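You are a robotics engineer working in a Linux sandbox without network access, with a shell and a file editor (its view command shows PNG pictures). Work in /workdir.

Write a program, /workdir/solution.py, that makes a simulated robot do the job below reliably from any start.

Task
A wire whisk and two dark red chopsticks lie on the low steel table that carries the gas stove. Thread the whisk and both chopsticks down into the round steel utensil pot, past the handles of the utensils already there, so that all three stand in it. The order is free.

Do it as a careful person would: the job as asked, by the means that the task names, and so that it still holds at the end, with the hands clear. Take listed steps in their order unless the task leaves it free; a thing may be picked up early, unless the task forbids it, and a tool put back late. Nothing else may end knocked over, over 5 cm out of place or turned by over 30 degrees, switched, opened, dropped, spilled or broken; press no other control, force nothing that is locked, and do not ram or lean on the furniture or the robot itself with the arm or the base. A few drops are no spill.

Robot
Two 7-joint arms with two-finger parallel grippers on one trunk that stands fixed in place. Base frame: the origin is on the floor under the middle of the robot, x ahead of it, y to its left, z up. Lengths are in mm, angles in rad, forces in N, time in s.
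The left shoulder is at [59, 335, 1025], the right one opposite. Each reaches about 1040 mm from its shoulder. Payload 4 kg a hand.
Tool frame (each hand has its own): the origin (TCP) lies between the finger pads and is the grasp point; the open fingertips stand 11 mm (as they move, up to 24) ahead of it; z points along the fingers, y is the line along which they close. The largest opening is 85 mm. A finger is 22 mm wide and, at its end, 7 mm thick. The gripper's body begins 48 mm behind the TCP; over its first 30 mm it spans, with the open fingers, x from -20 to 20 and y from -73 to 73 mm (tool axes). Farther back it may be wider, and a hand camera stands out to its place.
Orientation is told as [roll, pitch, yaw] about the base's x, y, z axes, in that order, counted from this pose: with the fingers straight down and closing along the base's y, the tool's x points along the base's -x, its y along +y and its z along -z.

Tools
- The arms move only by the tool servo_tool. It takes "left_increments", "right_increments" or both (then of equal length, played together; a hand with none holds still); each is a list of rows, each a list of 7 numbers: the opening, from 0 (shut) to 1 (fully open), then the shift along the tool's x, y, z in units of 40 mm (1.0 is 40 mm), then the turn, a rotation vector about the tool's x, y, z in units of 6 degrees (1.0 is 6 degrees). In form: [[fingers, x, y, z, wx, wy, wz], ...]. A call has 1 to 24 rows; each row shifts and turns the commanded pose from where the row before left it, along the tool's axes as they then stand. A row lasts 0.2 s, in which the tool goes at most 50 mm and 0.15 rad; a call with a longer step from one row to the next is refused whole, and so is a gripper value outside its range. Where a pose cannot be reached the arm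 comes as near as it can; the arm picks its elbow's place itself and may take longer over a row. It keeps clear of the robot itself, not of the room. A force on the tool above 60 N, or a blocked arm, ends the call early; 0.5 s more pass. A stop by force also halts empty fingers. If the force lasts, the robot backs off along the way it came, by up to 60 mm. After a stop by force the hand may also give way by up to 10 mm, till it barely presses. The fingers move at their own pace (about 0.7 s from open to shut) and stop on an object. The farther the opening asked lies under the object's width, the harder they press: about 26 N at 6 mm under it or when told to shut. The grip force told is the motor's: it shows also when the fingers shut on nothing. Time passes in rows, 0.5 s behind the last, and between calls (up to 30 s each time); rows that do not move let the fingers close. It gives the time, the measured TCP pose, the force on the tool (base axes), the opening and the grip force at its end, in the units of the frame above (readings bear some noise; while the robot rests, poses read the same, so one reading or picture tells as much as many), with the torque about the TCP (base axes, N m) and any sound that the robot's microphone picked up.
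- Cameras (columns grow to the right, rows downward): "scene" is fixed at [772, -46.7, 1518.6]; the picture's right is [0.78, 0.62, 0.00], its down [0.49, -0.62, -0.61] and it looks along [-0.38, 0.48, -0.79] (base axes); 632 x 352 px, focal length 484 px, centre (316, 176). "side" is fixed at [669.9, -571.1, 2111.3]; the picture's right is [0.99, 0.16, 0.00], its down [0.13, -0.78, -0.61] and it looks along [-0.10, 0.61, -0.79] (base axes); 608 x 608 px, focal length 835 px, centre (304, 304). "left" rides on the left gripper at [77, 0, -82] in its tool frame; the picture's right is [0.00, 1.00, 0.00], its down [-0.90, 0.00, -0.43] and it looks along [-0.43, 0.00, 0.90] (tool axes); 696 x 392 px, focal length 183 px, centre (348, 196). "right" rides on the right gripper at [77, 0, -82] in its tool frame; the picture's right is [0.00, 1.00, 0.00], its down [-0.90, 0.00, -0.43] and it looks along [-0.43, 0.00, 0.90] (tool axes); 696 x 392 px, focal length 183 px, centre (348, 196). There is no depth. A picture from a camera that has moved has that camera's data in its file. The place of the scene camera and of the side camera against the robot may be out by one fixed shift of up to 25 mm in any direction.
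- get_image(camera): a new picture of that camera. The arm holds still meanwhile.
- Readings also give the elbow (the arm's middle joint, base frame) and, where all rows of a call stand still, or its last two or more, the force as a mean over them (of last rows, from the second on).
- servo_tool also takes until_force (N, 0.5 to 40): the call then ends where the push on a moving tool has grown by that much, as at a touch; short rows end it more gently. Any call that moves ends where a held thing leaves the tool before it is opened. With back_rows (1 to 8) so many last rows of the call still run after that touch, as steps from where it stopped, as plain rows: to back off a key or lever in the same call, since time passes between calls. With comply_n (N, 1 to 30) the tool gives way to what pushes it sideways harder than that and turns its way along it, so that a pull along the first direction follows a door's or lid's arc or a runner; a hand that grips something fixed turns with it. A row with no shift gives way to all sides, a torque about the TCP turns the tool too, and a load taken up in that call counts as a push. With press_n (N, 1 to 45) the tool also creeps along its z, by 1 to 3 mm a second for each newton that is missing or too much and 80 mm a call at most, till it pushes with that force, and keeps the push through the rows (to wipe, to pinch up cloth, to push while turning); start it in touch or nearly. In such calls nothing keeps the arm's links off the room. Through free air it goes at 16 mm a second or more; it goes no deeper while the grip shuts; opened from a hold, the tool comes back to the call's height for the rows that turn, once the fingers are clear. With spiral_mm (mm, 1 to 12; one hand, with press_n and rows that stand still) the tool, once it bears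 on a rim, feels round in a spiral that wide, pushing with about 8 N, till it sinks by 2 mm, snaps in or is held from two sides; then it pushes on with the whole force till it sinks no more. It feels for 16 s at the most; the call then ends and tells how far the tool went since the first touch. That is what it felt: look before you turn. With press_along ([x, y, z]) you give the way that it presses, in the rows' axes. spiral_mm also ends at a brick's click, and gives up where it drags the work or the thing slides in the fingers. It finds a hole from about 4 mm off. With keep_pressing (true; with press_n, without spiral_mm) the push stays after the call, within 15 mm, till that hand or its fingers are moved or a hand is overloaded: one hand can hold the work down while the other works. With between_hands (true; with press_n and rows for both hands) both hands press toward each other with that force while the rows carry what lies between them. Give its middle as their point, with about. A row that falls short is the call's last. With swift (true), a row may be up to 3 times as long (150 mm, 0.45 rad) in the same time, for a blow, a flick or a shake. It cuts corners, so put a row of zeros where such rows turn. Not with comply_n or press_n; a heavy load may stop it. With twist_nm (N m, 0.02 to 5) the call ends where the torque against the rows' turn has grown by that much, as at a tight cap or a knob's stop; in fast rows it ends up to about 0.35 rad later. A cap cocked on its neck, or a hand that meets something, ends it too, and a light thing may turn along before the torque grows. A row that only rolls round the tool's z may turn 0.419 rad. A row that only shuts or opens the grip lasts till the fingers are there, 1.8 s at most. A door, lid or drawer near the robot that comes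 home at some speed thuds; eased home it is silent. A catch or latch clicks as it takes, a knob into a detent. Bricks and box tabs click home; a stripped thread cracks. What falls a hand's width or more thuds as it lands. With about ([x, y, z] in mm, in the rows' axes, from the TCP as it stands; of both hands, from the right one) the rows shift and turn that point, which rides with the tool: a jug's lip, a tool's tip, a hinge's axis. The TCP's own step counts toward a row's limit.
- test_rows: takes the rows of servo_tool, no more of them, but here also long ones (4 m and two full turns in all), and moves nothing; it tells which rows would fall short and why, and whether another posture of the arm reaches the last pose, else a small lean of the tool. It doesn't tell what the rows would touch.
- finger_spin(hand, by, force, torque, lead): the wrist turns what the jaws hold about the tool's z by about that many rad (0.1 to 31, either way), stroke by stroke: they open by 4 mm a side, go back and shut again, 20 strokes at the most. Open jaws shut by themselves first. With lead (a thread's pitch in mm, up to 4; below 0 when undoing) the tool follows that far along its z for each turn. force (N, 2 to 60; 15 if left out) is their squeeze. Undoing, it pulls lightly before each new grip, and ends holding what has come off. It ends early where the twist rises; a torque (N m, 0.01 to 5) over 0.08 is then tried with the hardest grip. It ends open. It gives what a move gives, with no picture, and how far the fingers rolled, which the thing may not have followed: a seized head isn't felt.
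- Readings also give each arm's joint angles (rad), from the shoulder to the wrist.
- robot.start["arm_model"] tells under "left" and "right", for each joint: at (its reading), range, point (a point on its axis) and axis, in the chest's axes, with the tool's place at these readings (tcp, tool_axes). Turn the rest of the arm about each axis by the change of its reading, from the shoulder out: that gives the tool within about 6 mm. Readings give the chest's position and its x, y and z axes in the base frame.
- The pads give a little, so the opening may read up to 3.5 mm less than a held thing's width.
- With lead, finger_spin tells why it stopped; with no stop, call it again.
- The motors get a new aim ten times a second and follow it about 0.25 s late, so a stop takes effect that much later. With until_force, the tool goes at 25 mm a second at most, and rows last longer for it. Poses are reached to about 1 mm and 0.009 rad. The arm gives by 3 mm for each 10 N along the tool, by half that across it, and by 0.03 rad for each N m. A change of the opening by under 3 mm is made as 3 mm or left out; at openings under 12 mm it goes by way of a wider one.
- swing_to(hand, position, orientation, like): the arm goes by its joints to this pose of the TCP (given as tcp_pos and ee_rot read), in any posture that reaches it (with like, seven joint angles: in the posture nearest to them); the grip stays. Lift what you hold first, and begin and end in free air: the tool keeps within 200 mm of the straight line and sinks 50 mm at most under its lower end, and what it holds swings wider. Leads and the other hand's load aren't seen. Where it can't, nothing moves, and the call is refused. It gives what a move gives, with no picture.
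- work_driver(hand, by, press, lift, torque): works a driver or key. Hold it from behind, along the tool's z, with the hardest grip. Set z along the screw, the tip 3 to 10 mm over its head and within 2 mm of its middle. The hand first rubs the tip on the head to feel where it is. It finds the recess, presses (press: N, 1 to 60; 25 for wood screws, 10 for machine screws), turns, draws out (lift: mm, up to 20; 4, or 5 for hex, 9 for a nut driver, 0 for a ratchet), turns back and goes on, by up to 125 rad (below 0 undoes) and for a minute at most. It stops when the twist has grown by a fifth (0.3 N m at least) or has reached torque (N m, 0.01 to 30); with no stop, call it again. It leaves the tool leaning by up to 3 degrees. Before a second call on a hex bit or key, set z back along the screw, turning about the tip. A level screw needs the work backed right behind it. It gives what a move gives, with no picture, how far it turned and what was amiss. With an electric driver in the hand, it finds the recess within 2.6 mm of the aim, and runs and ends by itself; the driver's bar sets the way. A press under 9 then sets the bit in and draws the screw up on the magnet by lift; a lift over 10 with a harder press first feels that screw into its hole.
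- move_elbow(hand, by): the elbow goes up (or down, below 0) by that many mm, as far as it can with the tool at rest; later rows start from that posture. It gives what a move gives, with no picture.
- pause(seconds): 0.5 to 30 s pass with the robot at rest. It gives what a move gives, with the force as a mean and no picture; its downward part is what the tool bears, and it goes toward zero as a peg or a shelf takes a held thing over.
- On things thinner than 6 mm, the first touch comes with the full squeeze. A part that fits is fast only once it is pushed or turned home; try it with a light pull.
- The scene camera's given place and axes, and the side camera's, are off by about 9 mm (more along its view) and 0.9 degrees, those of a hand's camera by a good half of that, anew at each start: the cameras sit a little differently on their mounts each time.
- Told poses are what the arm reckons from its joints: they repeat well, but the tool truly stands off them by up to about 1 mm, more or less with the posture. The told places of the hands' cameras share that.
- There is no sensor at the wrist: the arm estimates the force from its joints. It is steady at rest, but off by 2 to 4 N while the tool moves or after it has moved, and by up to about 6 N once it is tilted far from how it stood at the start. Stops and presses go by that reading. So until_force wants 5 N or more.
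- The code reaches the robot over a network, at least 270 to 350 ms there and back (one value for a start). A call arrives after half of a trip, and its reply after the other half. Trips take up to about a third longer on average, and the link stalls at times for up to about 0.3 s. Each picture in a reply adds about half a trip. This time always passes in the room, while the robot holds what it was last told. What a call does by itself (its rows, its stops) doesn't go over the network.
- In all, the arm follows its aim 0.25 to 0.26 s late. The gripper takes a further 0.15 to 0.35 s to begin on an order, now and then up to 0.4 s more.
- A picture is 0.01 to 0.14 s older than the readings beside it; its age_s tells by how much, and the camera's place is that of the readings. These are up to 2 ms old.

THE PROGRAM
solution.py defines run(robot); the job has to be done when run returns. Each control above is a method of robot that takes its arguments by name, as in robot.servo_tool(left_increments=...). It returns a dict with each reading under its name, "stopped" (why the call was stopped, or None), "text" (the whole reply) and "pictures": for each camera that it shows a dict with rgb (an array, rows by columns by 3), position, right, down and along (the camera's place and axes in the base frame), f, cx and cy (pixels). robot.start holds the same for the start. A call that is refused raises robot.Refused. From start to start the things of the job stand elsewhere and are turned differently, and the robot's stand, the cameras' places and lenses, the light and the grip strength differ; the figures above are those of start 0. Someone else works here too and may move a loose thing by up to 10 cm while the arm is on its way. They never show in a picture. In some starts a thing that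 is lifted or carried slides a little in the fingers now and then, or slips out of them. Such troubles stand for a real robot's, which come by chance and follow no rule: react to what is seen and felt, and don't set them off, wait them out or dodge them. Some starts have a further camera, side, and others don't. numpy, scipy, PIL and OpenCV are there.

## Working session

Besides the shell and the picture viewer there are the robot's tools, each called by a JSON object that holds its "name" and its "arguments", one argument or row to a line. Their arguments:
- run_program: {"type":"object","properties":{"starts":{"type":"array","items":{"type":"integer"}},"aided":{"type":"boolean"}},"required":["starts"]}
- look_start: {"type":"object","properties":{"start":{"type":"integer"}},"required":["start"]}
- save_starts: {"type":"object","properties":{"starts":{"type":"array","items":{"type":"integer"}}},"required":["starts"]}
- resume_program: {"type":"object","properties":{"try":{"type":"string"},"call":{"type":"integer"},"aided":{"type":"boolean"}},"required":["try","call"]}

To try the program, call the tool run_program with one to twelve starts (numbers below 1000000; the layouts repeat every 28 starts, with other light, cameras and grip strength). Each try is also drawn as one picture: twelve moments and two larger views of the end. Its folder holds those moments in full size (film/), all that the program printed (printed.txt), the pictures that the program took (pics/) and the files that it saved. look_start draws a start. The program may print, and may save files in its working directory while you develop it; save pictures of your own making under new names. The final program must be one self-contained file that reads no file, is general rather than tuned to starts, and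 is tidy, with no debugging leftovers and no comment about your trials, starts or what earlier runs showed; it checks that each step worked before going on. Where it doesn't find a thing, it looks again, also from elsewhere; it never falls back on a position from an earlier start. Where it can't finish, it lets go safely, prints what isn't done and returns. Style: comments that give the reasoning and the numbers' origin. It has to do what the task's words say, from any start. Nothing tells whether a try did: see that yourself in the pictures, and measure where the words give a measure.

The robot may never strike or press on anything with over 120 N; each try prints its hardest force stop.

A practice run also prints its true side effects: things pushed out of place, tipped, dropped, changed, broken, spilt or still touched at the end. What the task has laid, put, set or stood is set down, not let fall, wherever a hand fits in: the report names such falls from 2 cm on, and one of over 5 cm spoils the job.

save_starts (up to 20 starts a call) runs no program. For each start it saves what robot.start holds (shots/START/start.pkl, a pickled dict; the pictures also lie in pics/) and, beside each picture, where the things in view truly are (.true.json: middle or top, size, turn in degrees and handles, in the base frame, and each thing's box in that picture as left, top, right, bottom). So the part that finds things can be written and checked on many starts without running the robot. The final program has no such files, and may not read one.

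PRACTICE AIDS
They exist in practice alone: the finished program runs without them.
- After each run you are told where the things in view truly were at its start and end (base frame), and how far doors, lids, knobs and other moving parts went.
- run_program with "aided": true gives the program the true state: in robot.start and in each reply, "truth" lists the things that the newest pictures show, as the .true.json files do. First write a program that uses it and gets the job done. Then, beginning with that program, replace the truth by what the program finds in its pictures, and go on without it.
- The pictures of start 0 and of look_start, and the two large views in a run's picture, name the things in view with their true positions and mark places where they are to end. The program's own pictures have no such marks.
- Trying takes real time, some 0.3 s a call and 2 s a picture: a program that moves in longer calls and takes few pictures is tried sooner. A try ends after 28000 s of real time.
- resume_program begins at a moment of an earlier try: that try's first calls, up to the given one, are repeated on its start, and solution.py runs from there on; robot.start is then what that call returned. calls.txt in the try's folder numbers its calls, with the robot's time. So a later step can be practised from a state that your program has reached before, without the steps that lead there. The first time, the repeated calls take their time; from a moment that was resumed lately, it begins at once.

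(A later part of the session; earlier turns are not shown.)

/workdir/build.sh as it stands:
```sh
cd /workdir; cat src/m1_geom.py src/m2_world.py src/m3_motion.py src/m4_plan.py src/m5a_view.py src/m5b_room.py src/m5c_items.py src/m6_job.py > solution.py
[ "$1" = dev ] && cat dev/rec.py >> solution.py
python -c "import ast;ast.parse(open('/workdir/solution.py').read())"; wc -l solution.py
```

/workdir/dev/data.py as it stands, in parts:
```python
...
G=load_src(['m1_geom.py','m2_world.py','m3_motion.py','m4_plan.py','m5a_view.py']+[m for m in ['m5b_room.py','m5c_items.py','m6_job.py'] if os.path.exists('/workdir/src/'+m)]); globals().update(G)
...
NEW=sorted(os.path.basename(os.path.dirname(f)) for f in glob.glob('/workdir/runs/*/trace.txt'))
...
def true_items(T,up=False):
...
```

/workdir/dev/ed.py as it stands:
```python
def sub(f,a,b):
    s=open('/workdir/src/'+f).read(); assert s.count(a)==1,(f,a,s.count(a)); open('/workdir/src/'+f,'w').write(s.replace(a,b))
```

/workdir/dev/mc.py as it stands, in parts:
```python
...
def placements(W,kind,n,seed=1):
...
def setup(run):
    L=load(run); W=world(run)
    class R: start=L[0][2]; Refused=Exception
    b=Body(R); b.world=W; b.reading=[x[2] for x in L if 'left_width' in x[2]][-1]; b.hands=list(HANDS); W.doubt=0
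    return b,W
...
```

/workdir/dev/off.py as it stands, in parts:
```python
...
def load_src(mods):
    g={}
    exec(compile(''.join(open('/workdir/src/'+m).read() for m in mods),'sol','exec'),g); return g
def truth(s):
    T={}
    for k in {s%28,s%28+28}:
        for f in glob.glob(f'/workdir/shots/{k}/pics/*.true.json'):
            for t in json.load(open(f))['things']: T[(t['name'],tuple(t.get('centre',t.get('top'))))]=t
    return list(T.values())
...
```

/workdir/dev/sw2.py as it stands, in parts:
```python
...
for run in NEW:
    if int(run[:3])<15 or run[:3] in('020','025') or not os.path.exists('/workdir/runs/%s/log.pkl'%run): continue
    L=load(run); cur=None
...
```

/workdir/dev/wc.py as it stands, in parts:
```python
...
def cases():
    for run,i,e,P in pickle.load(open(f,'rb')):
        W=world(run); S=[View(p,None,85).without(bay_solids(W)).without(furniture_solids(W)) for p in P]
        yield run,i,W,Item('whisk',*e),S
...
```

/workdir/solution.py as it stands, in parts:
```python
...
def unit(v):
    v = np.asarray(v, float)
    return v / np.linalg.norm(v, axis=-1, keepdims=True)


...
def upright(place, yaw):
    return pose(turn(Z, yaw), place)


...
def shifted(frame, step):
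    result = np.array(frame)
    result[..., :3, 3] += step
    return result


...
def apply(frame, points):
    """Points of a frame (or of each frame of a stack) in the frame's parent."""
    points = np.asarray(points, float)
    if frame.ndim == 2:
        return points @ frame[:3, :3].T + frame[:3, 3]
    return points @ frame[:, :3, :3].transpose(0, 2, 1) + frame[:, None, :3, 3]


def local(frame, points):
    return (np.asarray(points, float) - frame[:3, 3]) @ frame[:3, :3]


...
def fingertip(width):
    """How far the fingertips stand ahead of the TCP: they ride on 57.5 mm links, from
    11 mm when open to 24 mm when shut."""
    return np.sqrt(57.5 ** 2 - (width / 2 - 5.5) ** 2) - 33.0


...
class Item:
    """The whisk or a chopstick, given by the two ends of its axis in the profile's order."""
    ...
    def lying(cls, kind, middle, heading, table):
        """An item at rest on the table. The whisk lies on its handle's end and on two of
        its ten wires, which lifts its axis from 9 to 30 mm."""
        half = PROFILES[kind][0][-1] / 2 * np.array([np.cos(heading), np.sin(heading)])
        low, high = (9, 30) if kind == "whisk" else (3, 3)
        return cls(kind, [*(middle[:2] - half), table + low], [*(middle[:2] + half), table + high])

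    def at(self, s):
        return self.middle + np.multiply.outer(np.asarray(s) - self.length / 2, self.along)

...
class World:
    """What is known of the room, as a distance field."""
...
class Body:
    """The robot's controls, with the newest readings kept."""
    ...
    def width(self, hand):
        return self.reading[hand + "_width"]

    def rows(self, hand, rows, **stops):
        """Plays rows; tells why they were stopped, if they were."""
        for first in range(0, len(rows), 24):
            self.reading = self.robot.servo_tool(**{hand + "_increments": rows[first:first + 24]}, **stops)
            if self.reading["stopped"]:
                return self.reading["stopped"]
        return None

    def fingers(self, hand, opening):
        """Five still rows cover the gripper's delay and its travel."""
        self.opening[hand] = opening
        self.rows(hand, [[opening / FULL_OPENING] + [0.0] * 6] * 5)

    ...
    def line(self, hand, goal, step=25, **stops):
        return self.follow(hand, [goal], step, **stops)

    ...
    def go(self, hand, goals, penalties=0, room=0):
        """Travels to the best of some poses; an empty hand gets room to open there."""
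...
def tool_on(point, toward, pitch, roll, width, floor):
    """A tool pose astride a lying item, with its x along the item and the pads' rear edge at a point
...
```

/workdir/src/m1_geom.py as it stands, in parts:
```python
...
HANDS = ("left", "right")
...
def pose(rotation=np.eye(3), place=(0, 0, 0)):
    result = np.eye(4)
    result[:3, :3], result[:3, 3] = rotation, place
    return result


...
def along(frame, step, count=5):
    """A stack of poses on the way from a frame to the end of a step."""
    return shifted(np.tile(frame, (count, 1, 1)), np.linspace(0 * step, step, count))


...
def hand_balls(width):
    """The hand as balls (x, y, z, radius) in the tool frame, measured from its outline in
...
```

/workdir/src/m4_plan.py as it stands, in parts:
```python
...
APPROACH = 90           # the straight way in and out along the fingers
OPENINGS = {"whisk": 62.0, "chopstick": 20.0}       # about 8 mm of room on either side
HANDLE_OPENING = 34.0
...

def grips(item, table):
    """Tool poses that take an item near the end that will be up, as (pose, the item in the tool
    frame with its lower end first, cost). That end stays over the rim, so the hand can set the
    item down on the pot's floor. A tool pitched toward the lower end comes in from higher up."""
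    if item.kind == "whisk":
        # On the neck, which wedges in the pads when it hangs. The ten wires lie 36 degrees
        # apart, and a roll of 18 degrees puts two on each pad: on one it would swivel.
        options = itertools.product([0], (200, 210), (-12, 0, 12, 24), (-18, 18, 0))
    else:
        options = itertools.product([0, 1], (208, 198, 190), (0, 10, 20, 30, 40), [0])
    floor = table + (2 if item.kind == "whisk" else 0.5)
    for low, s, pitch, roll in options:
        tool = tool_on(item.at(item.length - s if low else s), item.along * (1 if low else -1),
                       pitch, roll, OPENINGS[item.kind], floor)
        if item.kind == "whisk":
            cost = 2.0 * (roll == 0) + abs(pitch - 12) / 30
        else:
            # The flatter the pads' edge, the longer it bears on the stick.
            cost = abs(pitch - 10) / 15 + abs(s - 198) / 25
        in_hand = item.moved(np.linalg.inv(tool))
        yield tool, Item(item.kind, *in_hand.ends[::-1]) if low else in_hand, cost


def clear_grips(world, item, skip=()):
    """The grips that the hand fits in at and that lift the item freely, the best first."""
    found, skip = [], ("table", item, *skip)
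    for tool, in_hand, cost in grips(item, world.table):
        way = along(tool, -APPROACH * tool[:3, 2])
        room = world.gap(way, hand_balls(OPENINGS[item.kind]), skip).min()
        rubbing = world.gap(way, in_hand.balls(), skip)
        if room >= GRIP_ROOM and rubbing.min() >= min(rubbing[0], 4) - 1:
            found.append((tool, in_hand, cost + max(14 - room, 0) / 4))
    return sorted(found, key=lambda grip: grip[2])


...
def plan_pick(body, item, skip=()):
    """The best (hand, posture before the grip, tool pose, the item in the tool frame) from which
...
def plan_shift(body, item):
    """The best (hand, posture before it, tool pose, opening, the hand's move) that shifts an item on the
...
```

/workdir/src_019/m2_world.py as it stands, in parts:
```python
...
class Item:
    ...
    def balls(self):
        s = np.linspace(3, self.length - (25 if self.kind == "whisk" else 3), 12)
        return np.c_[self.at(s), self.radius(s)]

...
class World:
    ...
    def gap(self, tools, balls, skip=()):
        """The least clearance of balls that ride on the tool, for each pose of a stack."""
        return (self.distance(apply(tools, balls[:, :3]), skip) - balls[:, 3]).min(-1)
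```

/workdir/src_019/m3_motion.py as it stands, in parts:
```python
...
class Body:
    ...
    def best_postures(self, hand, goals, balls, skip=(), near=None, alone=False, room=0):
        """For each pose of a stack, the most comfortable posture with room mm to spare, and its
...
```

```bash
cd /workdir; grep -E "pick|lying_shift" runs/017_start40/trace.txt | head -2; cat > dev/exp_grip.py <<'EOF'

def run(robot):
    body=Body(robot); h='right'; A=np.array
    W=body.world=World(upright((500,-250,680),0)); W.block=W.bay@upright((345,135,0),0); W.pot=W.bay@upright((435,265,0),0); W.doubt=0
    def wh():
        t=[t for t in body.reading['truth'] if t['name']=='whisk']
        if not t: t=[t for t in robot.get_image(camera='scene')['truth']+robot.get_image(camera=h)['truth'] if t['name']=='whisk']
        return t[0]
    def ang():
        t=wh(); T=body.tool(h); d=unit(local(T,t['handles'][0])-local(T,t['centre'])); return np.degrees(np.arctan2(d[2],d[0]))
    for s,pitch,roll in VARIANTS:
        t=wh(); it=Item.lying('whisk',A(t['centre']),np.radians(t['yaw']),680)
        op=62.0 if s<215 else 70.0
        tool=tool_on(it.at(s),-it.along,pitch,roll,op,682)
        body.fingers(h,op)
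        try: body.go(h,[shifted(tool,-90*tool[:3,2])])
        except Setback as e: print(s,pitch,roll,e); continue
        body.line(h,shifted(tool,-90*tool[:3,2])); body.line(h,tool,step=12); body.fingers(h,0.0)
        g=body.tool(h); a0=ang(); w0=body.width(h); out=[]
        body.line(h,shifted(g,Z*130),step=15); out.append(ang()-a0)
        for amp in (30,50,75,100,125):
            if abs(out[-1])>22 or body.width(h)<20: break
            u=(body.tool(h)[:3,:3].T@Z*amp/40).tolist(); d=[-x for x in u]
            body.rows(h,[[0.0]+u+[0,0,0],[0.0]*7,[0.0]*7,[0.0]+d+[0,0,0],[0.0]*7,[0.0]*7],swift=True); out.append(ang()-a0)
        print(s,pitch,roll,'depth %.1f'%(fingertip(w0)-local(g,it.at(s))[2]),'w %.1f>%.1f'%(w0,body.width(h)),'F%.0f'%body.reading[h+'_gripper_force'],np.round(out).astype(int).tolist(),local(W.bay,it.middle)[:2].round(),t['yaw'],flush=True)
        home=Item.lying('whisk',apply(W.bay,(170,240,0)),0,680)
        g2=tool_on(home.at(s),-home.along,pitch,roll,op,683)
        body.line(h,shifted(g2,Z*130)); body.line(h,g2,step=10); body.fingers(h,op); body.line(h,shifted(g2,-90*g2[:3,2])); body.rows(h,[[op/85]+[0.0]*6]*8)
VARIANTS=[(s,p,18) for s in (200,210,225,248) for p in (-12,0,12,24)]
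EOF
sh build.sh; cat dev/exp_grip.py >> solution.py
```

```text
#75 pick wh[[33, 230], [322, 231]] right
#85 lying_shift None
1558 solution.py
```

{"name": "resume_program", "arguments": {
  "try": "runs/017_start40",
  "call": 85,
  "aided": true
}}

```text
start 40: the program ran to its end; ended at 252 s after 16 calls; force stops 0; side effects: none; picture: runs/026_start40/film.png
truly, at the start (base frame, mm): whisk middle [680.0, -20.0, 707.0], turned 0.0 degrees; red lacquer chopstick middle [709.0, -216.0, 683.0], turned 174.0 degrees; red lacquer chopstick middle [630.0, -120.0, 683.0], turned 0.0 degrees; near burner knob middle [532.0, 295.0, 789.0], turned to 0.0 degrees (shut 0.0, open 160.0); black wok middle [712.0, 236.0, 912.0], turned -132.0 degrees; glass wok lid middle [765.0, 295.0, 984.0], turned 0.0 degrees
truly, at the end (base frame, mm): whisk middle [693.0, 52.0, 703.0], turned 19.0 degrees; red lacquer chopstick middle [709.0, -216.0, 683.0], turned 174.0 degrees; red lacquer chopstick middle [630.0, -120.0, 683.0], turned 0.0 degrees; slotted wooden block middle [845.0, -115.0, 750.0], turned 0.0 degrees; steel skimmer middle [916.0, -30.0, 811.0], turned 64.0 degrees; steel ladle middle [932.0, -32.0, 820.0], turned 60.0 degrees; steel utensil pot middle [935.0, 15.0, 755.0], turned 0.0 degrees; steel wok turner middle [952.0, -27.0, 826.0], turned 59.0 degrees; black wok middle [712.0, 236.0, 912.0], turned -132.0 degrees; near burner knob middle [532.0, 295.0, 789.0], turned to 0.0 degrees (shut 0.0, open 160.0); glass wok lid middle [765.0, 295.0, 984.0], turned 0.0 degrees; far burner knob middle [532.0, 630.0, 789.0], turned to 0.0 degrees (shut 0.0, open 160.0)
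truly, parts that move: near burner knob turns from 0 (shut) to 160 (open) degrees: 0 at the start, 0 to 0 on the way, 0 at the end; far burner knob turns from 0 (shut) to 160 (open) degrees: 0 at the start, 0 to 0 on the way, 0 at the end; steel worktop first drawer slides from 0 (shut) to 464 (open) mm: 0 at the start, 0 to 0 on the way, 0 at the end
200 -12 18 the right arm has no clear way there
200 0 18 the right arm has no clear way there
200 12 18 the right arm has no clear way there
200 24 18 the right arm has no clear way there
210 -12 18 the right arm has no clear way there
210 0 18 the right arm has no clear way there
210 12 18 the right arm has no clear way there
210 24 18 the right arm has no clear way there
225 -12 18 the right arm has no clear way there
225 0 18 the right arm has no clear way there
225 12 18 the right arm has no clear way there
225 24 18 the right arm has no clear way there
248 -12 18 the right arm has no clear way there
248 0 18 the right arm has no clear way there
248 12 18 the right arm has no clear way there
248 24 18 the right arm has no clear way there
```

```bash
cd /workdir; sed -i -e "s/h='right'; A/h='left'; A/" -e 's/(500,-250,680)/(550,-200,680)/' -e 's/(170,240,0)),0,680/(175,235,0)),np.pi,680/' -e 's/^VARIANTS=.*/VARIANTS=[(200,12,-18)]+[(s,p,-18) for s in (200,210,225,248) for p in (-12,0,12,24)]/' dev/exp_grip.py; sh build.sh; cat dev/exp_grip.py >> solution.py
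```

```text
1558 solution.py
```

{"name": "resume_program", "arguments": {
  "try": "runs/023_start2008",
  "call": 127,
  "aided": true
}}

```text
start 2008: the program ran to its end; ended at 412 s after 41 calls; force stops 0; side effects: wok lid was pushed out of place; wood block was pushed out of place; utensil pot was pushed out of place; wok lid was dropped, not set down; picture: runs/027_start2008/film.png
truly, at the start (base frame, mm): whisk middle [738.0, 104.0, 707.0], turned 175.0 degrees; red lacquer chopstick middle [680.0, -150.0, 683.0], turned 0.0 degrees; red lacquer chopstick middle [684.0, -51.0, 683.0], turned -33.0 degrees; near burner knob middle [582.0, 345.0, 789.0], turned to 0.0 degrees (shut 0.0, open 160.0); black wok middle [762.0, 286.0, 912.0], turned -132.0 degrees; glass wok lid middle [815.0, 345.0, 984.0], turned 0.0 degrees
truly, at the end (base frame, mm): whisk middle [688.0, 109.0, 701.0], turned 165.0 degrees; utensil pot top [1063.0, 59.0, 684.0], turned -23.0 degrees; red lacquer chopstick middle [680.0, -159.0, 683.0], turned -6.0 degrees; red lacquer chopstick middle [719.0, -146.0, 683.0], turned -15.0 degrees; glass wok lid middle [840.0, 12.0, 792.0], turned -12.0 degrees; near burner knob middle [582.0, 345.0, 789.0], turned to 0.0 degrees (shut 0.0, open 160.0); black wok middle [771.0, 310.0, 905.0], turned -134.0 degrees; slotted wooden block middle [944.0, -143.0, 750.0], turned 15.0 degrees; steel skimmer middle [1029.0, 24.0, 811.0], turned 44.0 degrees; steel ladle middle [1039.0, 19.0, 820.0], turned 34.0 degrees; steel utensil pot middle [1063.0, 59.0, 755.0], turned -23.0 degrees; steel wok turner middle [1060.0, 14.0, 825.0], turned 33.0 degrees
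truly, parts that move: near burner knob turns from 0 (shut) to 160 (open) degrees: 0 at the start, 0 to 0 on the way, 0 at the end; far burner knob turns from 0 (shut) to 160 (open) degrees: 0 at the start, 0 to 0 on the way, 0 at the end; steel worktop first drawer slides from 0 (shut) to 464 (open) mm: 0 at the start, 0 to 0 on the way, 0 at the end
200 12 -18 the left arm has no clear way there
200 -12 -18 the left arm has no clear way there
200 0 -18 the left arm has no clear way there
200 12 -18 the left arm has no clear way there
200 24 -18 the left arm has no clear way there
210 -12 -18 the left arm has no clear way there
210 0 -18 the left arm has no clear way there
210 12 -18 the left arm has no clear way there
210 24 -18 the left arm has no clear way there
225 -12 -18 the left arm has no clear way there
225 0 -18 the left arm has no clear way there
225 12 -18 the left arm has no clear way there
225 24 -18 depth 11.9 w 52.9>46.4 F21 [37] [ 84. 230.] -180.0
248 -12 -18 depth 12.4 w 0.0>0.0 F20 [-3] [161. 232.] -178.0
248 0 -18 the left arm has no clear way there
248 12 -18 the left arm has no clear way there
248 24 -18 the left arm has no clear way there
```

```bash
cd /workdir/dev; cat > t2_.py <<'EOF'
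from mc import *
b,W=setup('024_start2008'); print(W.bay[:3,3])
for m in ((84,230),(175,215)):
  it=Item.lying('whisk',apply(W.bay,(*m,0)),np.pi,680)
  for roll in (18,-18):
    out=[]
    for s in (200,248):
      for p in (-12,0,12,24):
        op=62 if s<215 else 70
        t=tool_on(it.at(s),-it.along,p,roll,op,682)
        T=np.array([t,shifted(t,-90*t[:3,2]),shifted(t,130*Z),shifted(t,255*Z)])
        q,c=b.best_postures('left',T,hand_balls(op),('table',),alone=True)
        out.append('%d/%d:%s'%(s,p,''.join('y' if np.isfinite(x) else '-' for x in c))+'(%.0f)'%W.gap(T,hand_balls(op),('table',)).min())
    print(m,roll,out)
EOF
python t2_.py
```

```text
[ 550. -200.  680.]
(84, 230) 18 ['200/-12:----(1)', '200/0:yyyy(1)', '200/12:yyyy(2)', '200/24:yyyy(5)', '248/-12:--y-(-0)', '248/0:-yyy(-1)', '248/12:-yyy(-1)', '248/24:yyyy(3)']
(84, 230) -18 ['200/-12:---y(-16)', '200/0:---y(-56)', '200/12:---y(-31)', '200/24:y-yy(-6)', '248/-12:---y(-50)', '248/0:---y(-32)', '248/12:--yy(-6)', '248/24:yyyy(3)']
(175, 215) 18 ['200/-12:----(16)', '200/0:----(17)', '200/12:yyy-(17)', '200/24:yyyy(16)', '248/-12:----(-2)', '248/0:--y-(-2)', '248/12:yyyy(0)', '248/24:yyyy(1)']
(175, 215) -18 ['200/-12:----(7)', '200/0:yyyy(5)', '200/12:--yy(-17)', '200/24:--yy(-36)', '248/-12:-yyy(-3)', '248/0:--yy(-14)', '248/12:--yy(-42)', '248/24:--yy(-34)']
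```

```bash
cd /workdir/dev; cat > t2_.py <<'EOF'
from mc import *
b,W=setup('017_start40'); print(W.bay[:3,3])
for m,hd in (((193,302),19),((170,240),0),((150,230),45),((130,220),80),((180,260),20)):
  it=Item.lying('whisk',apply(W.bay,(*m,0)),np.radians(hd),680)
  for roll in (-18,):
    out=[]
    for s in (200,248):
      for p in (-12,0,12,24):
        op=62 if s<215 else 70
        t=tool_on(it.at(s),-it.along,p,roll,op,682)
        T=np.array([t,shifted(t,-90*t[:3,2]),shifted(t,130*Z),shifted(t,255*Z)])
        q,c=b.best_postures('right',T,hand_balls(op),('table',),alone=True)
        out.append('%d/%d:%s'%(s,p,''.join('y' if np.isfinite(x) else '-' for x in c))+'(%.0f)'%W.gap(T,hand_balls(op),('table',)).min())
    print(m,hd,roll,out)
EOF
python t2_.py;  grep -E "pick|lying_shift" ../runs/017_start40/trace.txt | head -4
```

```text
[ 500. -250.  680.]
(193, 302) 19 -18 ['200/-12:-yyy(-4)', '200/0:----(-5)', '200/12:----(-4)', '200/24:----(-2)', '248/-12:-y--(-5)', '248/0:----(-9)', '248/12:----(-12)', '248/24:----(-15)']
(170, 240) 0 -18 ['200/-12:yyyy(3)', '200/0:yyyy(3)', '200/12:----(3)', '200/24:----(2)', '248/-12:-yyy(-18)', '248/0:-yy-(-17)', '248/12:----(-18)', '248/24:----(-30)']
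(150, 230) 45 -18 ['200/-12:-yyy(-19)', '200/0:-yy-(-21)', '200/12:----(-22)', '200/24:----(-19)', '248/-12:-yy-(-15)', '248/0:----(-13)', '248/12:----(-9)', '248/24:----(-4)']
(130, 220) 80 -18 ['200/-12:-yy-(-3)', '200/0:----(2)', '200/12:----(7)', '200/24:----(-32)', '248/-12:y-y-(26)', '248/0:----(10)', '248/12:----(-7)', '248/24:----(-69)']
(180, 260) 20 -18 ['200/-12:-yyy(-17)', '200/0:-yy-(-16)', '200/12:----(-20)', '200/24:----(-23)', '248/-12:-yy-(-23)', '248/0:----(-22)', '248/12:----(-20)', '248/24:----(-17)']
#75 pick wh[[33, 230], [322, 231]] right
#85 lying_shift None
#98 pick wh[[50, 276], [332, 341]] right
#102 lying_shift [-8.7, 6.9]
```

```bash
cd /workdir/dev; cat > t2_.py <<'EOF'
from mc import *
b,W=setup('017_start40'); res=[]
for m in itertools.product((110,150,190),(190,230)):
 for hd in range(0,360,30):
  it=Item.lying('whisk',apply(W.bay,(*m,0)),np.radians(hd),680)
  if local(W.bay,it.ends)[:,0].min()<25 or W.gap(pose()[None],it.balls(),('table',))[0]<10: continue
  for roll in (-18,18):
    T=[]
    for s in (200,248):
      for p in (-12,24):
        t=tool_on(it.at(s),-it.along,p,roll,70,682); T+=[t,shifted(t,-90*t[:3,2]),shifted(t,130*Z),shifted(t,230*Z)]
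    T=np.array(T); g=W.gap(T,hand_balls(70),('table',)).min()
    if g<4: continue
    for h in HANDS:
        q,c=b.best_postures(h,T,hand_balls(70),('table',),alone=True)
        print(m,hd,roll,h,np.isfinite(c).sum(),'%.0f'%g,c.max().round(1))
EOF
python t2_.py | awk '$6>=15'
```

```text
(no output)
```

```bash
cd /workdir/dev; python t2_.py | sort -k5,5nr | head -12
```

```text
(no output)
```

```bash
cd /workdir/dev; cat > t2_.py <<'EOF'
from mc import *
for run in ('017_start40','019_start50','019_start52','024_start2008'):
 b,W=setup(run); res=[]
 for m in itertools.product((110,150,190),(170,210,250)):
  for hd in range(0,360,30):
   it=Item.lying('whisk',apply(W.bay,(*m,0)),np.radians(hd),680)
   if local(W.bay,it.ends)[:,0].min()<20 or W.gap(pose()[None],it.balls(),('table',))[0]<5: continue
   for roll in (-18,18):
    T=[]
    for s in (200,240):
      for p in (-12,0,12,24):
        t=tool_on(it.at(s),-it.along,p,roll,66,682); T+=[t,shifted(t,-90*t[:3,2]),shifted(t,200*Z)]
    T=np.array(T); g=W.gap(T,hand_balls(66),('table',)).reshape(-1,3).min(1)>3
    if g.sum()<6: continue
    for h in HANDS:
        q,c=b.best_postures(h,T,hand_balls(66),('table',),alone=True)
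        ok=np.isfinite(c).reshape(-1,3).all(1)&g
        res.append((int(ok.sum()),m,hd,roll,h,''.join('-y'[int(x)] for x in ok)))
 print(run,sorted(res)[::-1][:4])
EOF
python t2_.py
```

```text
017_start40 []
019_start50 [(8, (190, 210), 210, -18, 'left', 'yyyyyyyy'), (7, (190, 210), 210, -18, 'right', '-yyyyyyy')]
019_start52 [(8, (190, 210), 210, -18, 'left', 'yyyyyyyy'), (7, (190, 210), 180, 18, 'left', '-yyyyyyy'), (7, (150, 250), 210, 18, 'left', '-yyyyyyy'), (6, (190, 250), 210, 18, 'left', '-yyy-yyy')]
024_start2008 []
```

```bash
cd /workdir; cat > dev/exp_grip.py <<'EOF'

def run(robot):
    body=Body(robot); h='left'; A=np.array
    W=body.world=World(upright((500,-50,680),0)); W.block=W.bay@upright((345,135,0),0); W.pot=W.bay@upright((435,265,0),0); W.doubt=0
    def wh():
        t=[t for t in body.reading['truth'] if t['name']=='whisk']
        if not t: t=[t for t in robot.get_image(camera='scene')['truth']+robot.get_image(camera=h)['truth'] if t['name']=='whisk']
        return t[0]
    def ang():
        t=wh(); T=body.tool(h); d=unit(local(T,t['handles'][0])-local(T,t['centre'])); return np.degrees(np.arctan2(d[2],d[0]))
    home=Item.lying('whisk',apply(W.bay,(180,220,0)),np.radians(205),680)
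    for n,(s,pitch,roll) in enumerate(VARIANTS):
        t=wh(); it=Item.lying('whisk',A(t['centre']),np.radians(t['yaw']),680)
        op=62.0 if s<215 else 68.0
        tool=tool_on(it.at(s),-it.along,pitch,roll,op,682)
        if W.gap(A([tool,shifted(tool,Z*(200 if n else 0))]),hand_balls(op),('table',)).min()<2: print(s,pitch,roll,'no room',local(W.bay,it.middle)[:2].round(),t['yaw']); continue
        body.fingers(h,op)
        try: body.go(h,[shifted(tool,-90*tool[:3,2])])
        except Setback as e: print(s,pitch,roll,e); continue
        body.line(h,shifted(tool,-90*tool[:3,2])); body.line(h,tool,step=12); body.fingers(h,0.0)
        g=body.tool(h); a0=ang(); w0=body.width(h); out=[]
        if n:
            body.line(h,shifted(g,Z*90),step=15); out.append(ang()-a0)
            for amp in (30,50,75,100):
                if abs(out[-1])>18 or body.width(h)<20: break
                u=(body.tool(h)[:3,:3].T@Z*amp/40).tolist(); d=[-x for x in u]
                body.rows(h,[[0.0]+u+[0,0,0],[0.0]*7,[0.0]*7,[0.0]+d+[0,0,0],[0.0]*7,[0.0]*7],swift=True); out.append(ang()-a0)
            print(s,pitch,roll,'depth %.1f'%(fingertip(w0)-local(g,it.at(s))[2]),'w %.1f>%.1f'%(w0,body.width(h)),'F%.0f'%body.reading[h+'_gripper_force'],np.round(out).astype(int).tolist(),flush=True)
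        g2=tool_on(home.at(s),-home.along,pitch,roll,op,683)
        body.line(h,shifted(g2,Z*15),step=10); body.line(h,g2,step=10); body.fingers(h,op); body.line(h,shifted(g2,-90*g2[:3,2])); body.rows(h,[[op/85]+[0.0]*6]*8)
VARIANTS=[(200,24,18)]+[(s,p,-18) for s in (200,210,225,248) for p in (-12,0,12,24)]
EOF
sh build.sh; cat dev/exp_grip.py >> solution.py
```

```text
1558 solution.py
```

{"name": "resume_program", "arguments": {
  "try": "runs/019_start52",
  "call": 176,
  "aided": true
}}

```text
start 52: the program ran to its end; ended at 679 s after 123 calls; force stops 0; side effects: none; picture: runs/028_start52/film.png
truly, at the start (base frame, mm): whisk middle [692.0, 276.0, 707.0], turned -166.0 degrees; utensil pot top [935.0, 215.0, 684.0], turned 0.0 degrees; red lacquer chopstick middle [772.0, -10.0, 683.0], turned 168.0 degrees; red lacquer chopstick middle [630.0, 80.0, 683.0], turned 0.0 degrees; black wok middle [712.0, 436.0, 912.0], turned -132.0 degrees; near burner knob middle [532.0, 495.0, 789.0], turned to 0.0 degrees (shut 0.0, open 160.0); glass wok lid middle [765.0, 495.0, 984.0], turned 0.0 degrees; slotted wooden block middle [845.0, 85.0, 750.0], turned 0.0 degrees; steel skimmer middle [916.0, 170.0, 811.0], turned 64.0 degrees; steel ladle middle [932.0, 168.0, 820.0], turned 60.0 degrees
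truly, at the end (base frame, mm): whisk middle [680.0, 170.0, 707.0], turned -154.0 degrees; utensil pot top [935.0, 215.0, 684.0], turned 0.0 degrees; red lacquer chopstick middle [922.0, 239.0, 779.0], turned 61.0 degrees; red lacquer chopstick middle [930.0, 244.0, 780.0], turned -141.0 degrees; slotted wooden block middle [845.0, 85.0, 750.0], turned 0.0 degrees; near burner knob middle [532.0, 495.0, 789.0], turned to 0.0 degrees (shut 0.0, open 160.0); steel skimmer middle [916.0, 170.0, 811.0], turned 64.0 degrees; steel ladle middle [932.0, 168.0, 820.0], turned 60.0 degrees; black wok middle [712.0, 436.0, 912.0], turned -132.0 degrees; steel utensil pot middle [935.0, 215.0, 755.0], turned 0.0 degrees; steel wok turner middle [952.0, 173.0, 826.0], turned 59.0 degrees; glass wok lid middle [765.0, 495.0, 984.0], turned 0.0 degrees
truly, parts that move: near burner knob turns from 0 (shut) to 160 (open) degrees: 0 at the start, 0 to 0 on the way, 0 at the end; far burner knob turns from 0 (shut) to 160 (open) degrees: 0 at the start, 0 to 0 on the way, 0 at the end; steel worktop first drawer slides from 0 (shut) to 464 (open) mm: 0 at the start, 0 to 0 on the way, 0 at the end
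200 -12 -18 depth 8.3 w 42.0>41.6 F23 [0, 2, 3, 4, 6]
200 0 -18 depth 12.3 w 41.6>41.6 F24 [0, 0, 0, 0, 0]
200 12 -18 no room [182. 221.] -155.0
200 24 -18 the left arm has no clear way there
210 -12 -18 depth 7.7 w 45.6>45.6 F24 [4, 5, 6, 7, 8]
210 0 -18 depth 11.6 w 45.2>45.2 F24 [0, 0, 0, -1, 0]
210 12 -18 no room [181. 220.] -154.0
210 24 -18 the left arm has no clear way there
225 -12 -18 depth 9.4 w 50.8>50.8 F23 [7, 7, 8, 9, 9]
225 0 -18 no room [180. 219.] -156.0
225 12 -18 the left arm has no clear way there
225 24 -18 the left arm has no clear way there
248 -12 -18 depth 11.0 w 53.2>53.2 F23 [0, 0, -1, 0, 0]
248 0 -18 no room [180. 221.] -155.0
248 12 -18 the left arm has no clear way there
248 24 -18 depth 15.3 w 53.2>53.2 F24 [0, 0, 0, 0, 0]
```

```bash
cd /workdir; sed -i -e 's/(180,220,0)),np.radians(205)/(185,212,0)),np.radians(180)/' -e 's/^VARIANTS=.*/VARIANTS=[(200,24,18)]+[(s,p,18) for s,p in [(248,0),(248,12),(248,24),(200,0),(200,6),(210,6),(190,6),(200,12),(210,12),(190,12),(225,12),(240,12),(240,24),(255,24),(200,18),(200,24)]]+[(248,12,0),(200,0,0)]/' dev/exp_grip.py; sh build.sh; cat dev/exp_grip.py >> solution.py
```

```text
1558 solution.py
```

{"name": "resume_program", "arguments": {
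  "try": "runs/019_start52",
  "call": 176,
  "aided": true
}}

```text
start 52: the program ran to its end; ended at 966 s after 267 calls; force stops 0; side effects: none; picture: runs/029_start52/film.png
truly, at the start (base frame, mm): whisk middle [692.0, 276.0, 707.0], turned -166.0 degrees; utensil pot top [935.0, 215.0, 684.0], turned 0.0 degrees; red lacquer chopstick middle [772.0, -10.0, 683.0], turned 168.0 degrees; red lacquer chopstick middle [630.0, 80.0, 683.0], turned 0.0 degrees; black wok middle [712.0, 436.0, 912.0], turned -132.0 degrees; near burner knob middle [532.0, 495.0, 789.0], turned to 0.0 degrees (shut 0.0, open 160.0); glass wok lid middle [765.0, 495.0, 984.0], turned 0.0 degrees; slotted wooden block middle [845.0, 85.0, 750.0], turned 0.0 degrees; steel skimmer middle [916.0, 170.0, 811.0], turned 64.0 degrees; steel ladle middle [932.0, 168.0, 820.0], turned 60.0 degrees
truly, at the end (base frame, mm): whisk middle [685.0, 161.0, 707.0], turned -180.0 degrees; utensil pot top [935.0, 215.0, 684.0], turned 0.0 degrees; red lacquer chopstick middle [922.0, 239.0, 779.0], turned 61.0 degrees; red lacquer chopstick middle [930.0, 244.0, 780.0], turned -141.0 degrees; slotted wooden block middle [845.0, 85.0, 750.0], turned 0.0 degrees; steel skimmer middle [916.0, 170.0, 811.0], turned 64.0 degrees; steel ladle middle [932.0, 168.0, 820.0], turned 60.0 degrees; steel utensil pot middle [935.0, 215.0, 755.0], turned 0.0 degrees; steel wok turner middle [952.0, 173.0, 826.0], turned 59.0 degrees; black wok middle [712.0, 436.0, 912.0], turned -132.0 degrees; near burner knob middle [532.0, 495.0, 789.0], turned to 0.0 degrees (shut 0.0, open 160.0); glass wok lid middle [765.0, 495.0, 984.0], turned 0.0 degrees
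truly, parts that move: near burner knob turns from 0 (shut) to 160 (open) degrees: 0 at the start, 0 to 0 on the way, 0 at the end
248 0 18 depth 14.5 w 53.2>53.2 F24 [0, -1, 0, 0, -1]
248 12 18 depth 15.9 w 53.2>53.2 F24 [-1, 0, 0, 0, 0]
248 24 18 depth 15.4 w 53.2>53.2 F24 [0, 0, 0, 0, 0]
200 0 18 depth 12.5 w 41.6>41.6 F24 [-1, 0, 0, 0, -1]
200 6 18 depth 13.6 w 41.2>41.2 F23 [-1, 0, 0, 0, 0]
210 6 18 depth 14.4 w 44.5>44.5 F23 [0, 0, 0, 0, -1]
190 6 18 depth 13.1 w 37.6>37.6 F23 [-1, 0, 0, 0, -1]
200 12 18 depth 14.3 w 41.2>41.2 F24 [0, 0, 0, 1, 3]
210 12 18 depth 14.5 w 44.5>44.5 F23 [0, 0, 1, 29]
190 12 18 depth 12.9 w 37.6>37.6 F24 [0, 0, 0, 0, 0]
225 12 18 depth 14.7 w 50.4>50.1 F22 [0, 0, 2, 28]
240 12 18 depth 15.7 w 53.2>53.2 F24 [0, 0, 0, 0, 0]
240 24 18 depth 16.1 w 53.2>53.2 F24 [0, 0, 0, -1, 0]
255 24 18 depth 15.7 w 53.2>53.2 F24 [0, 0, 2, 3, 4]
200 18 18 depth 14.2 w 41.6>41.6 F23 [0, 0, 0, 1, 3]
200 24 18 depth 14.7 w 42.0>41.6 F24 [31]
248 12 0 depth 14.3 w 55.6>55.6 F24 [25]
200 0 0 depth 15.7 w 43.2>43.2 F24 [29]
```

```bash
cd /workdir; sh build.sh; cd dev; sed -n '/def true_world/,/return/p' off.py; cat > mc2.py <<'EOF'
from mc import *
import re
src=''.join(open('/workdir/src/'+m).read() for m in ['m1_geom.py','m2_world.py','m3_motion.py','m4_plan.py'])
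fn=src[src.index('def grips'):src.index('def clear_grips')]
old="itertools.product([0], (200, 210), (-12, 0, 12, 24), (-18, 18, 0))"
SETS={'old':(old,62,None),
 'neck':("itertools.product([0], (200, 210), (-12,-6, 0, 6), (-18, 18))",62,"abs(pitch-3)/10"),
 'both':("[(0,s,p,r) for s,p in [(200,-12),(200,-6),(200,0),(200,6),(210,0),(210,6),(244,-12),(244,0),(244,12),(244,24)] for r in (-18,18)]",66,"abs(pitch-3)/10+(s>230)")}
runs={}
for r in NEW:
    if r[:3] in('015','016','017') and os.path.exists('/workdir/runs/%s/log.pkl'%r): runs[int(r.split('start')[1])%28]=r
name=sys.argv[1]; o,op,cost=SETS[name]
f=fn.replace(old,o)
if cost: f=f.replace("2.0 * (roll == 0) + abs(pitch - 12) / 30",cost)
exec(f,G); G['OPENINGS']['whisk']=float(op)
c=collections.Counter(); line=[]
for k in sorted(runs):
    b,W=setup(runs[k]); items=true_items(truth(k)); w=[i for i in items if i.kind=='whisk'][0]
    rng=np.random.default_rng(k); cases=[w]
    while len(cases)<3:
        a=rng.uniform(0,2*np.pi); m=w.middle+rng.uniform(40,100)*np.array([np.cos(a),np.sin(a),0])
        it=Item.lying('whisk',m,np.arctan2(*w.along[1::-1])+rng.normal()*.2,680); W.lying=[i for i in items if i.kind!='whisk']
        bl=it.balls(); bl[:,2]+=8*(local(W.bay,bl[:,:3])[:,0]<25)
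        if W.gap(pose()[None],bl,('table',))[0]>0: cases.append(it)
    s=''
    for j,it in enumerate(cases):
        W.lying=[i for i in items if i.kind!='whisk']+[it]
        p=plan_pick(b,it)
        if p:
            ih=p[3]; pit=np.degrees(np.arcsin(ih.along[2]*-1)); r='w' if ih.ends[0][0]>222*np.cos(np.radians(pit)) else 'n'; s+=' %s%s%.0f'%(p[0][0].upper(),r,pit)
        else: r='shift' if plan_shift(b,it) else 'none'; s+=' '+r
        c[(j>0,r)]+=1
    line.append('%d:%s'%(k,s))
print(name,dict(c)); print(' |'.join(line))
EOF
(timeout 560 python mc2.py neck > /tmp/neck.txt 2>&1 &  timeout 560 python mc2.py both > /tmp/both.txt 2>&1; wait); cat /tmp/neck.txt /tmp/both.txt
```

```text
1558 solution.py
def true_world(g,T):
    wok=[t for t in T if t['name']=='black wok'][0]; lid=[t for t in T if t['name']=='glass wok lid']
    yaw=round((wok['yaw']+132)/15)*15
    bay=g['upright']([0,0,680],yaw); bay[:2,3]=np.array(wok['centre'][:2])-bay[:2,:2]@[212,486]
    bay[:2,3]=bay[:2,:2]@(np.round(bay[:2,:2].T@bay[:2,3]/50)*50)
    W=g['World'](bay); W.block=bay@g['upright']([345,135,0],0); W.pot=bay@g['upright']([435,265,0],0); W.doubt=0
    for t in T:
        k={'whisk':'whisk','red lacquer chopstick':'chopstick'}.get(t['name'])
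        if k: W.lying.append(g['Item'].lying(k,np.array(t['centre']),np.radians(t['yaw']+(0 if k=='whisk' else 180)),680))
    return W
neck {(False, 'n'): 24, (True, 'n'): 45, (True, 'shift'): 9, (False, 'shift'): 3}
0: Ln6 Ln6 Ln6 |1: Rn6 shift Rn6 |2: Rn-12 Rn-0 Rn-0 |3: Rn-12 shift Rn-6 |4: Ln6 Rn6 Ln6 |5: Ln-12 Ln-6 Ln-6 |6: Rn-12 Rn-12 shift |7: Rn-0 Ln-0 Ln-0 |8: shift Rn6 shift |9: Rn6 shift Ln-6 |10: Rn6 Rn6 Rn6 |11: Ln-6 Ln-12 Ln-0 |12: Rn-12 shift Rn-0 |14: Rn6 Rn6 Ln6 |15: shift Rn6 Rn-0 |16: Rn6 Rn6 Rn6 |17: Rn6 Rn6 Rn6 |18: Rn-12 Rn-0 Rn-0 |19: shift Ln-0 Rn-6 |20: Ln6 Ln6 Ln6 |21: Rn-0 Rn6 shift |22: Rn-12 Rn-12 Rn-6 |23: Rn6 Rn6 Rn6 |24: Ln6 Ln6 Ln6 |25: Ln6 shift Ln6 |26: Rn-6 Rn-0 Rn-6 |27: Rn-12 Rn-0 shift
both {(False, 'n'): 23, (True, 'n'): 41, (True, 'w'): 7, (True, 'shift'): 6, (False, 'shift'): 3, (False, 'w'): 1}
0: Ln6 Ln6 Lw-0 |1: Rn6 Rw-0 Rn6 |2: Rn-12 Rn-0 Rn-6 |3: Rn-12 shift Rn-0 |4: Ln6 Rn6 Ln6 |5: Ln-12 Ln-6 Ln-6 |6: Rn-12 Rn-12 shift |7: Rn-0 Rn-0 Ln-0 |8: shift Rn6 shift |9: Rn6 Lw24 Ln-0 |10: Rn6 Rn6 Rn6 |11: Ln-0 Ln-6 Ln-0 |12: Rn-12 shift Rn-0 |14: Rn6 Rn6 Ln6 |15: shift Rn6 Rw-0 |16: Rn6 Rn6 Rn6 |17: Rn6 Rn6 Rw-0 |18: Rn-12 Rn6 Rn-0 |19: shift Ln-0 Rn-0 |20: Ln6 Ln6 Ln6 |21: Rn-0 Rw-0 Rw-12 |22: Rn-12 Rn-0 Rn-6 |23: Rn6 Rn6 Rn6 |24: Lw12 Ln6 Ln6 |25: Ln6 shift Ln6 |26: Rn-6 Rn-0 Rn-0 |27: Rn-12 Rn-0 shift
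```

```bash
cd /workdir/dev; python - <<'EOF'
s=open('mc2.py').read()
s=s[:s.index('c=collections.Counter(); line')]+'''
for run in ('024_start2008','021_start101','012_start13','017_start40'):
    b,W=setup(run); c=collections.Counter(); bad=[]
    for j,it in enumerate(placements(W,'whisk',30,seed=3)):
        W.lying=[it]
        r='pick' if plan_pick(b,it) else 'shift' if plan_shift(b,it) else 'none'; c[r]+=1
        if r=='none': bad.append(local(W.bay,it.ends)[:,:2].round().astype(int).tolist())
    print(name,run,dict(c),bad,flush=True)
'''
open('mc3.py','w').write(s)
EOF
(timeout 570 python mc3.py neck > /tmp/neck.txt 2>&1 &  timeout 570 python mc3.py both > /tmp/both.txt 2>&1; wait); cat /tmp/neck.txt /tmp/both.txt
```

```text
neck 024_start2008 {'pick': 22, 'shift': 5, 'none': 3} [[[363, 77], [74, 86]], [[-6, 21], [282, 34]], [[160, 86], [442, 22]]]
neck 021_start101 {'pick': 22, 'none': 1, 'shift': 7} [[[157, 70], [442, 24]]]
neck 012_start13 {'pick': 25, 'shift': 2, 'none': 3} [[[363, 77], [74, 86]], [[-6, 21], [282, 34]], [[160, 86], [442, 22]]]
neck 017_start40 {'pick': 25, 'shift': 2, 'none': 3} [[[363, 77], [74, 86]], [[-6, 21], [282, 34]], [[160, 86], [442, 22]]]
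both 024_start2008 {'pick': 22, 'shift': 5, 'none': 3} [[[363, 77], [74, 86]], [[-6, 21], [282, 34]], [[160, 86], [442, 22]]]
both 021_start101 {'pick': 27, 'none': 1, 'shift': 2} [[[157, 70], [442, 24]]]
both 012_start13 {'pick': 24, 'shift': 3, 'none': 3} [[[363, 77], [74, 86]], [[-6, 21], [282, 34]], [[160, 86], [442, 22]]]
both 017_start40 {'pick': 24, 'shift': 3, 'none': 3} [[[363, 77], [74, 86]], [[-6, 21], [282, 34]], [[160, 86], [442, 22]]]
```

```bash
cd /workdir; rm -f dev/t2_.py; cat > /tmp/e.py <<'EOF'
import sys; sys.path.insert(0,'/workdir/dev')
from ed import sub
sub('m4_plan.py','''        # On the neck, which wedges in the pads when it hangs. The ten wires lie 36 degrees
        # apart, and a roll of 18 degrees puts two on each pad: on one it would swivel.
        options = itertools.product([0], (200, 210), (-12, 0, 12, 24), (-18, 18, 0))
''','''        # On the neck, which wedges in the pads when it hangs. The heavy handle swivels it unless two
        # wires bear on each pad. The ten wires lie 36 degrees apart, hence a roll of 18 degrees; and
        # since the neck tapers, the pads' rear edge must cross it about squarely to meet both.
        options = itertools.product([0], (200, 210), (-12, -6, 0, 6), (-18, 18))
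''')
sub('m4_plan.py','''            cost = 2.0 * (roll == 0) + abs(pitch - 12) / 30
''','''            cost = abs(pitch - 3) / 10
''')
EOF
python /tmp/e.py; sh build.sh dev; sed -n '/^def grips/,/^def clear_grips/p' solution.py
```

```text
1620 solution.py
def grips(item, table):
    """Tool poses that take an item near the end that will be up, as (pose, the item in the tool
    frame with its lower end first, cost). That end stays over the rim, so the hand can set the
    item down on the pot's floor. A tool pitched toward the lower end comes in from higher up."""
    if item.kind == "whisk":
        # On the neck, which wedges in the pads when it hangs. The heavy handle swivels it unless two
        # wires bear on each pad. The ten wires lie 36 degrees apart, hence a roll of 18 degrees; and
        # since the neck tapers, the pads' rear edge must cross it about squarely to meet both.
        options = itertools.product([0], (200, 210), (-12, -6, 0, 6), (-18, 18))
    else:
        options = itertools.product([0, 1], (208, 198, 190), (0, 10, 20, 30, 40), [0])
    floor = table + (2 if item.kind == "whisk" else 0.5)
    for low, s, pitch, roll in options:
        tool = tool_on(item.at(item.length - s if low else s), item.along * (1 if low else -1),
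                       pitch, roll, OPENINGS[item.kind], floor)
        if item.kind == "whisk":
            cost = abs(pitch - 3) / 10
        else:
            # The flatter the pads' edge, the longer it bears on the stick.
            cost = abs(pitch - 10) / 15 + abs(s - 198) / 25
        in_hand = item.moved(np.linalg.inv(tool))
        yield tool, Item(item.kind, *in_hand.ends[::-1]) if low else in_hand, cost


def clear_grips(world, item, skip=()):
```

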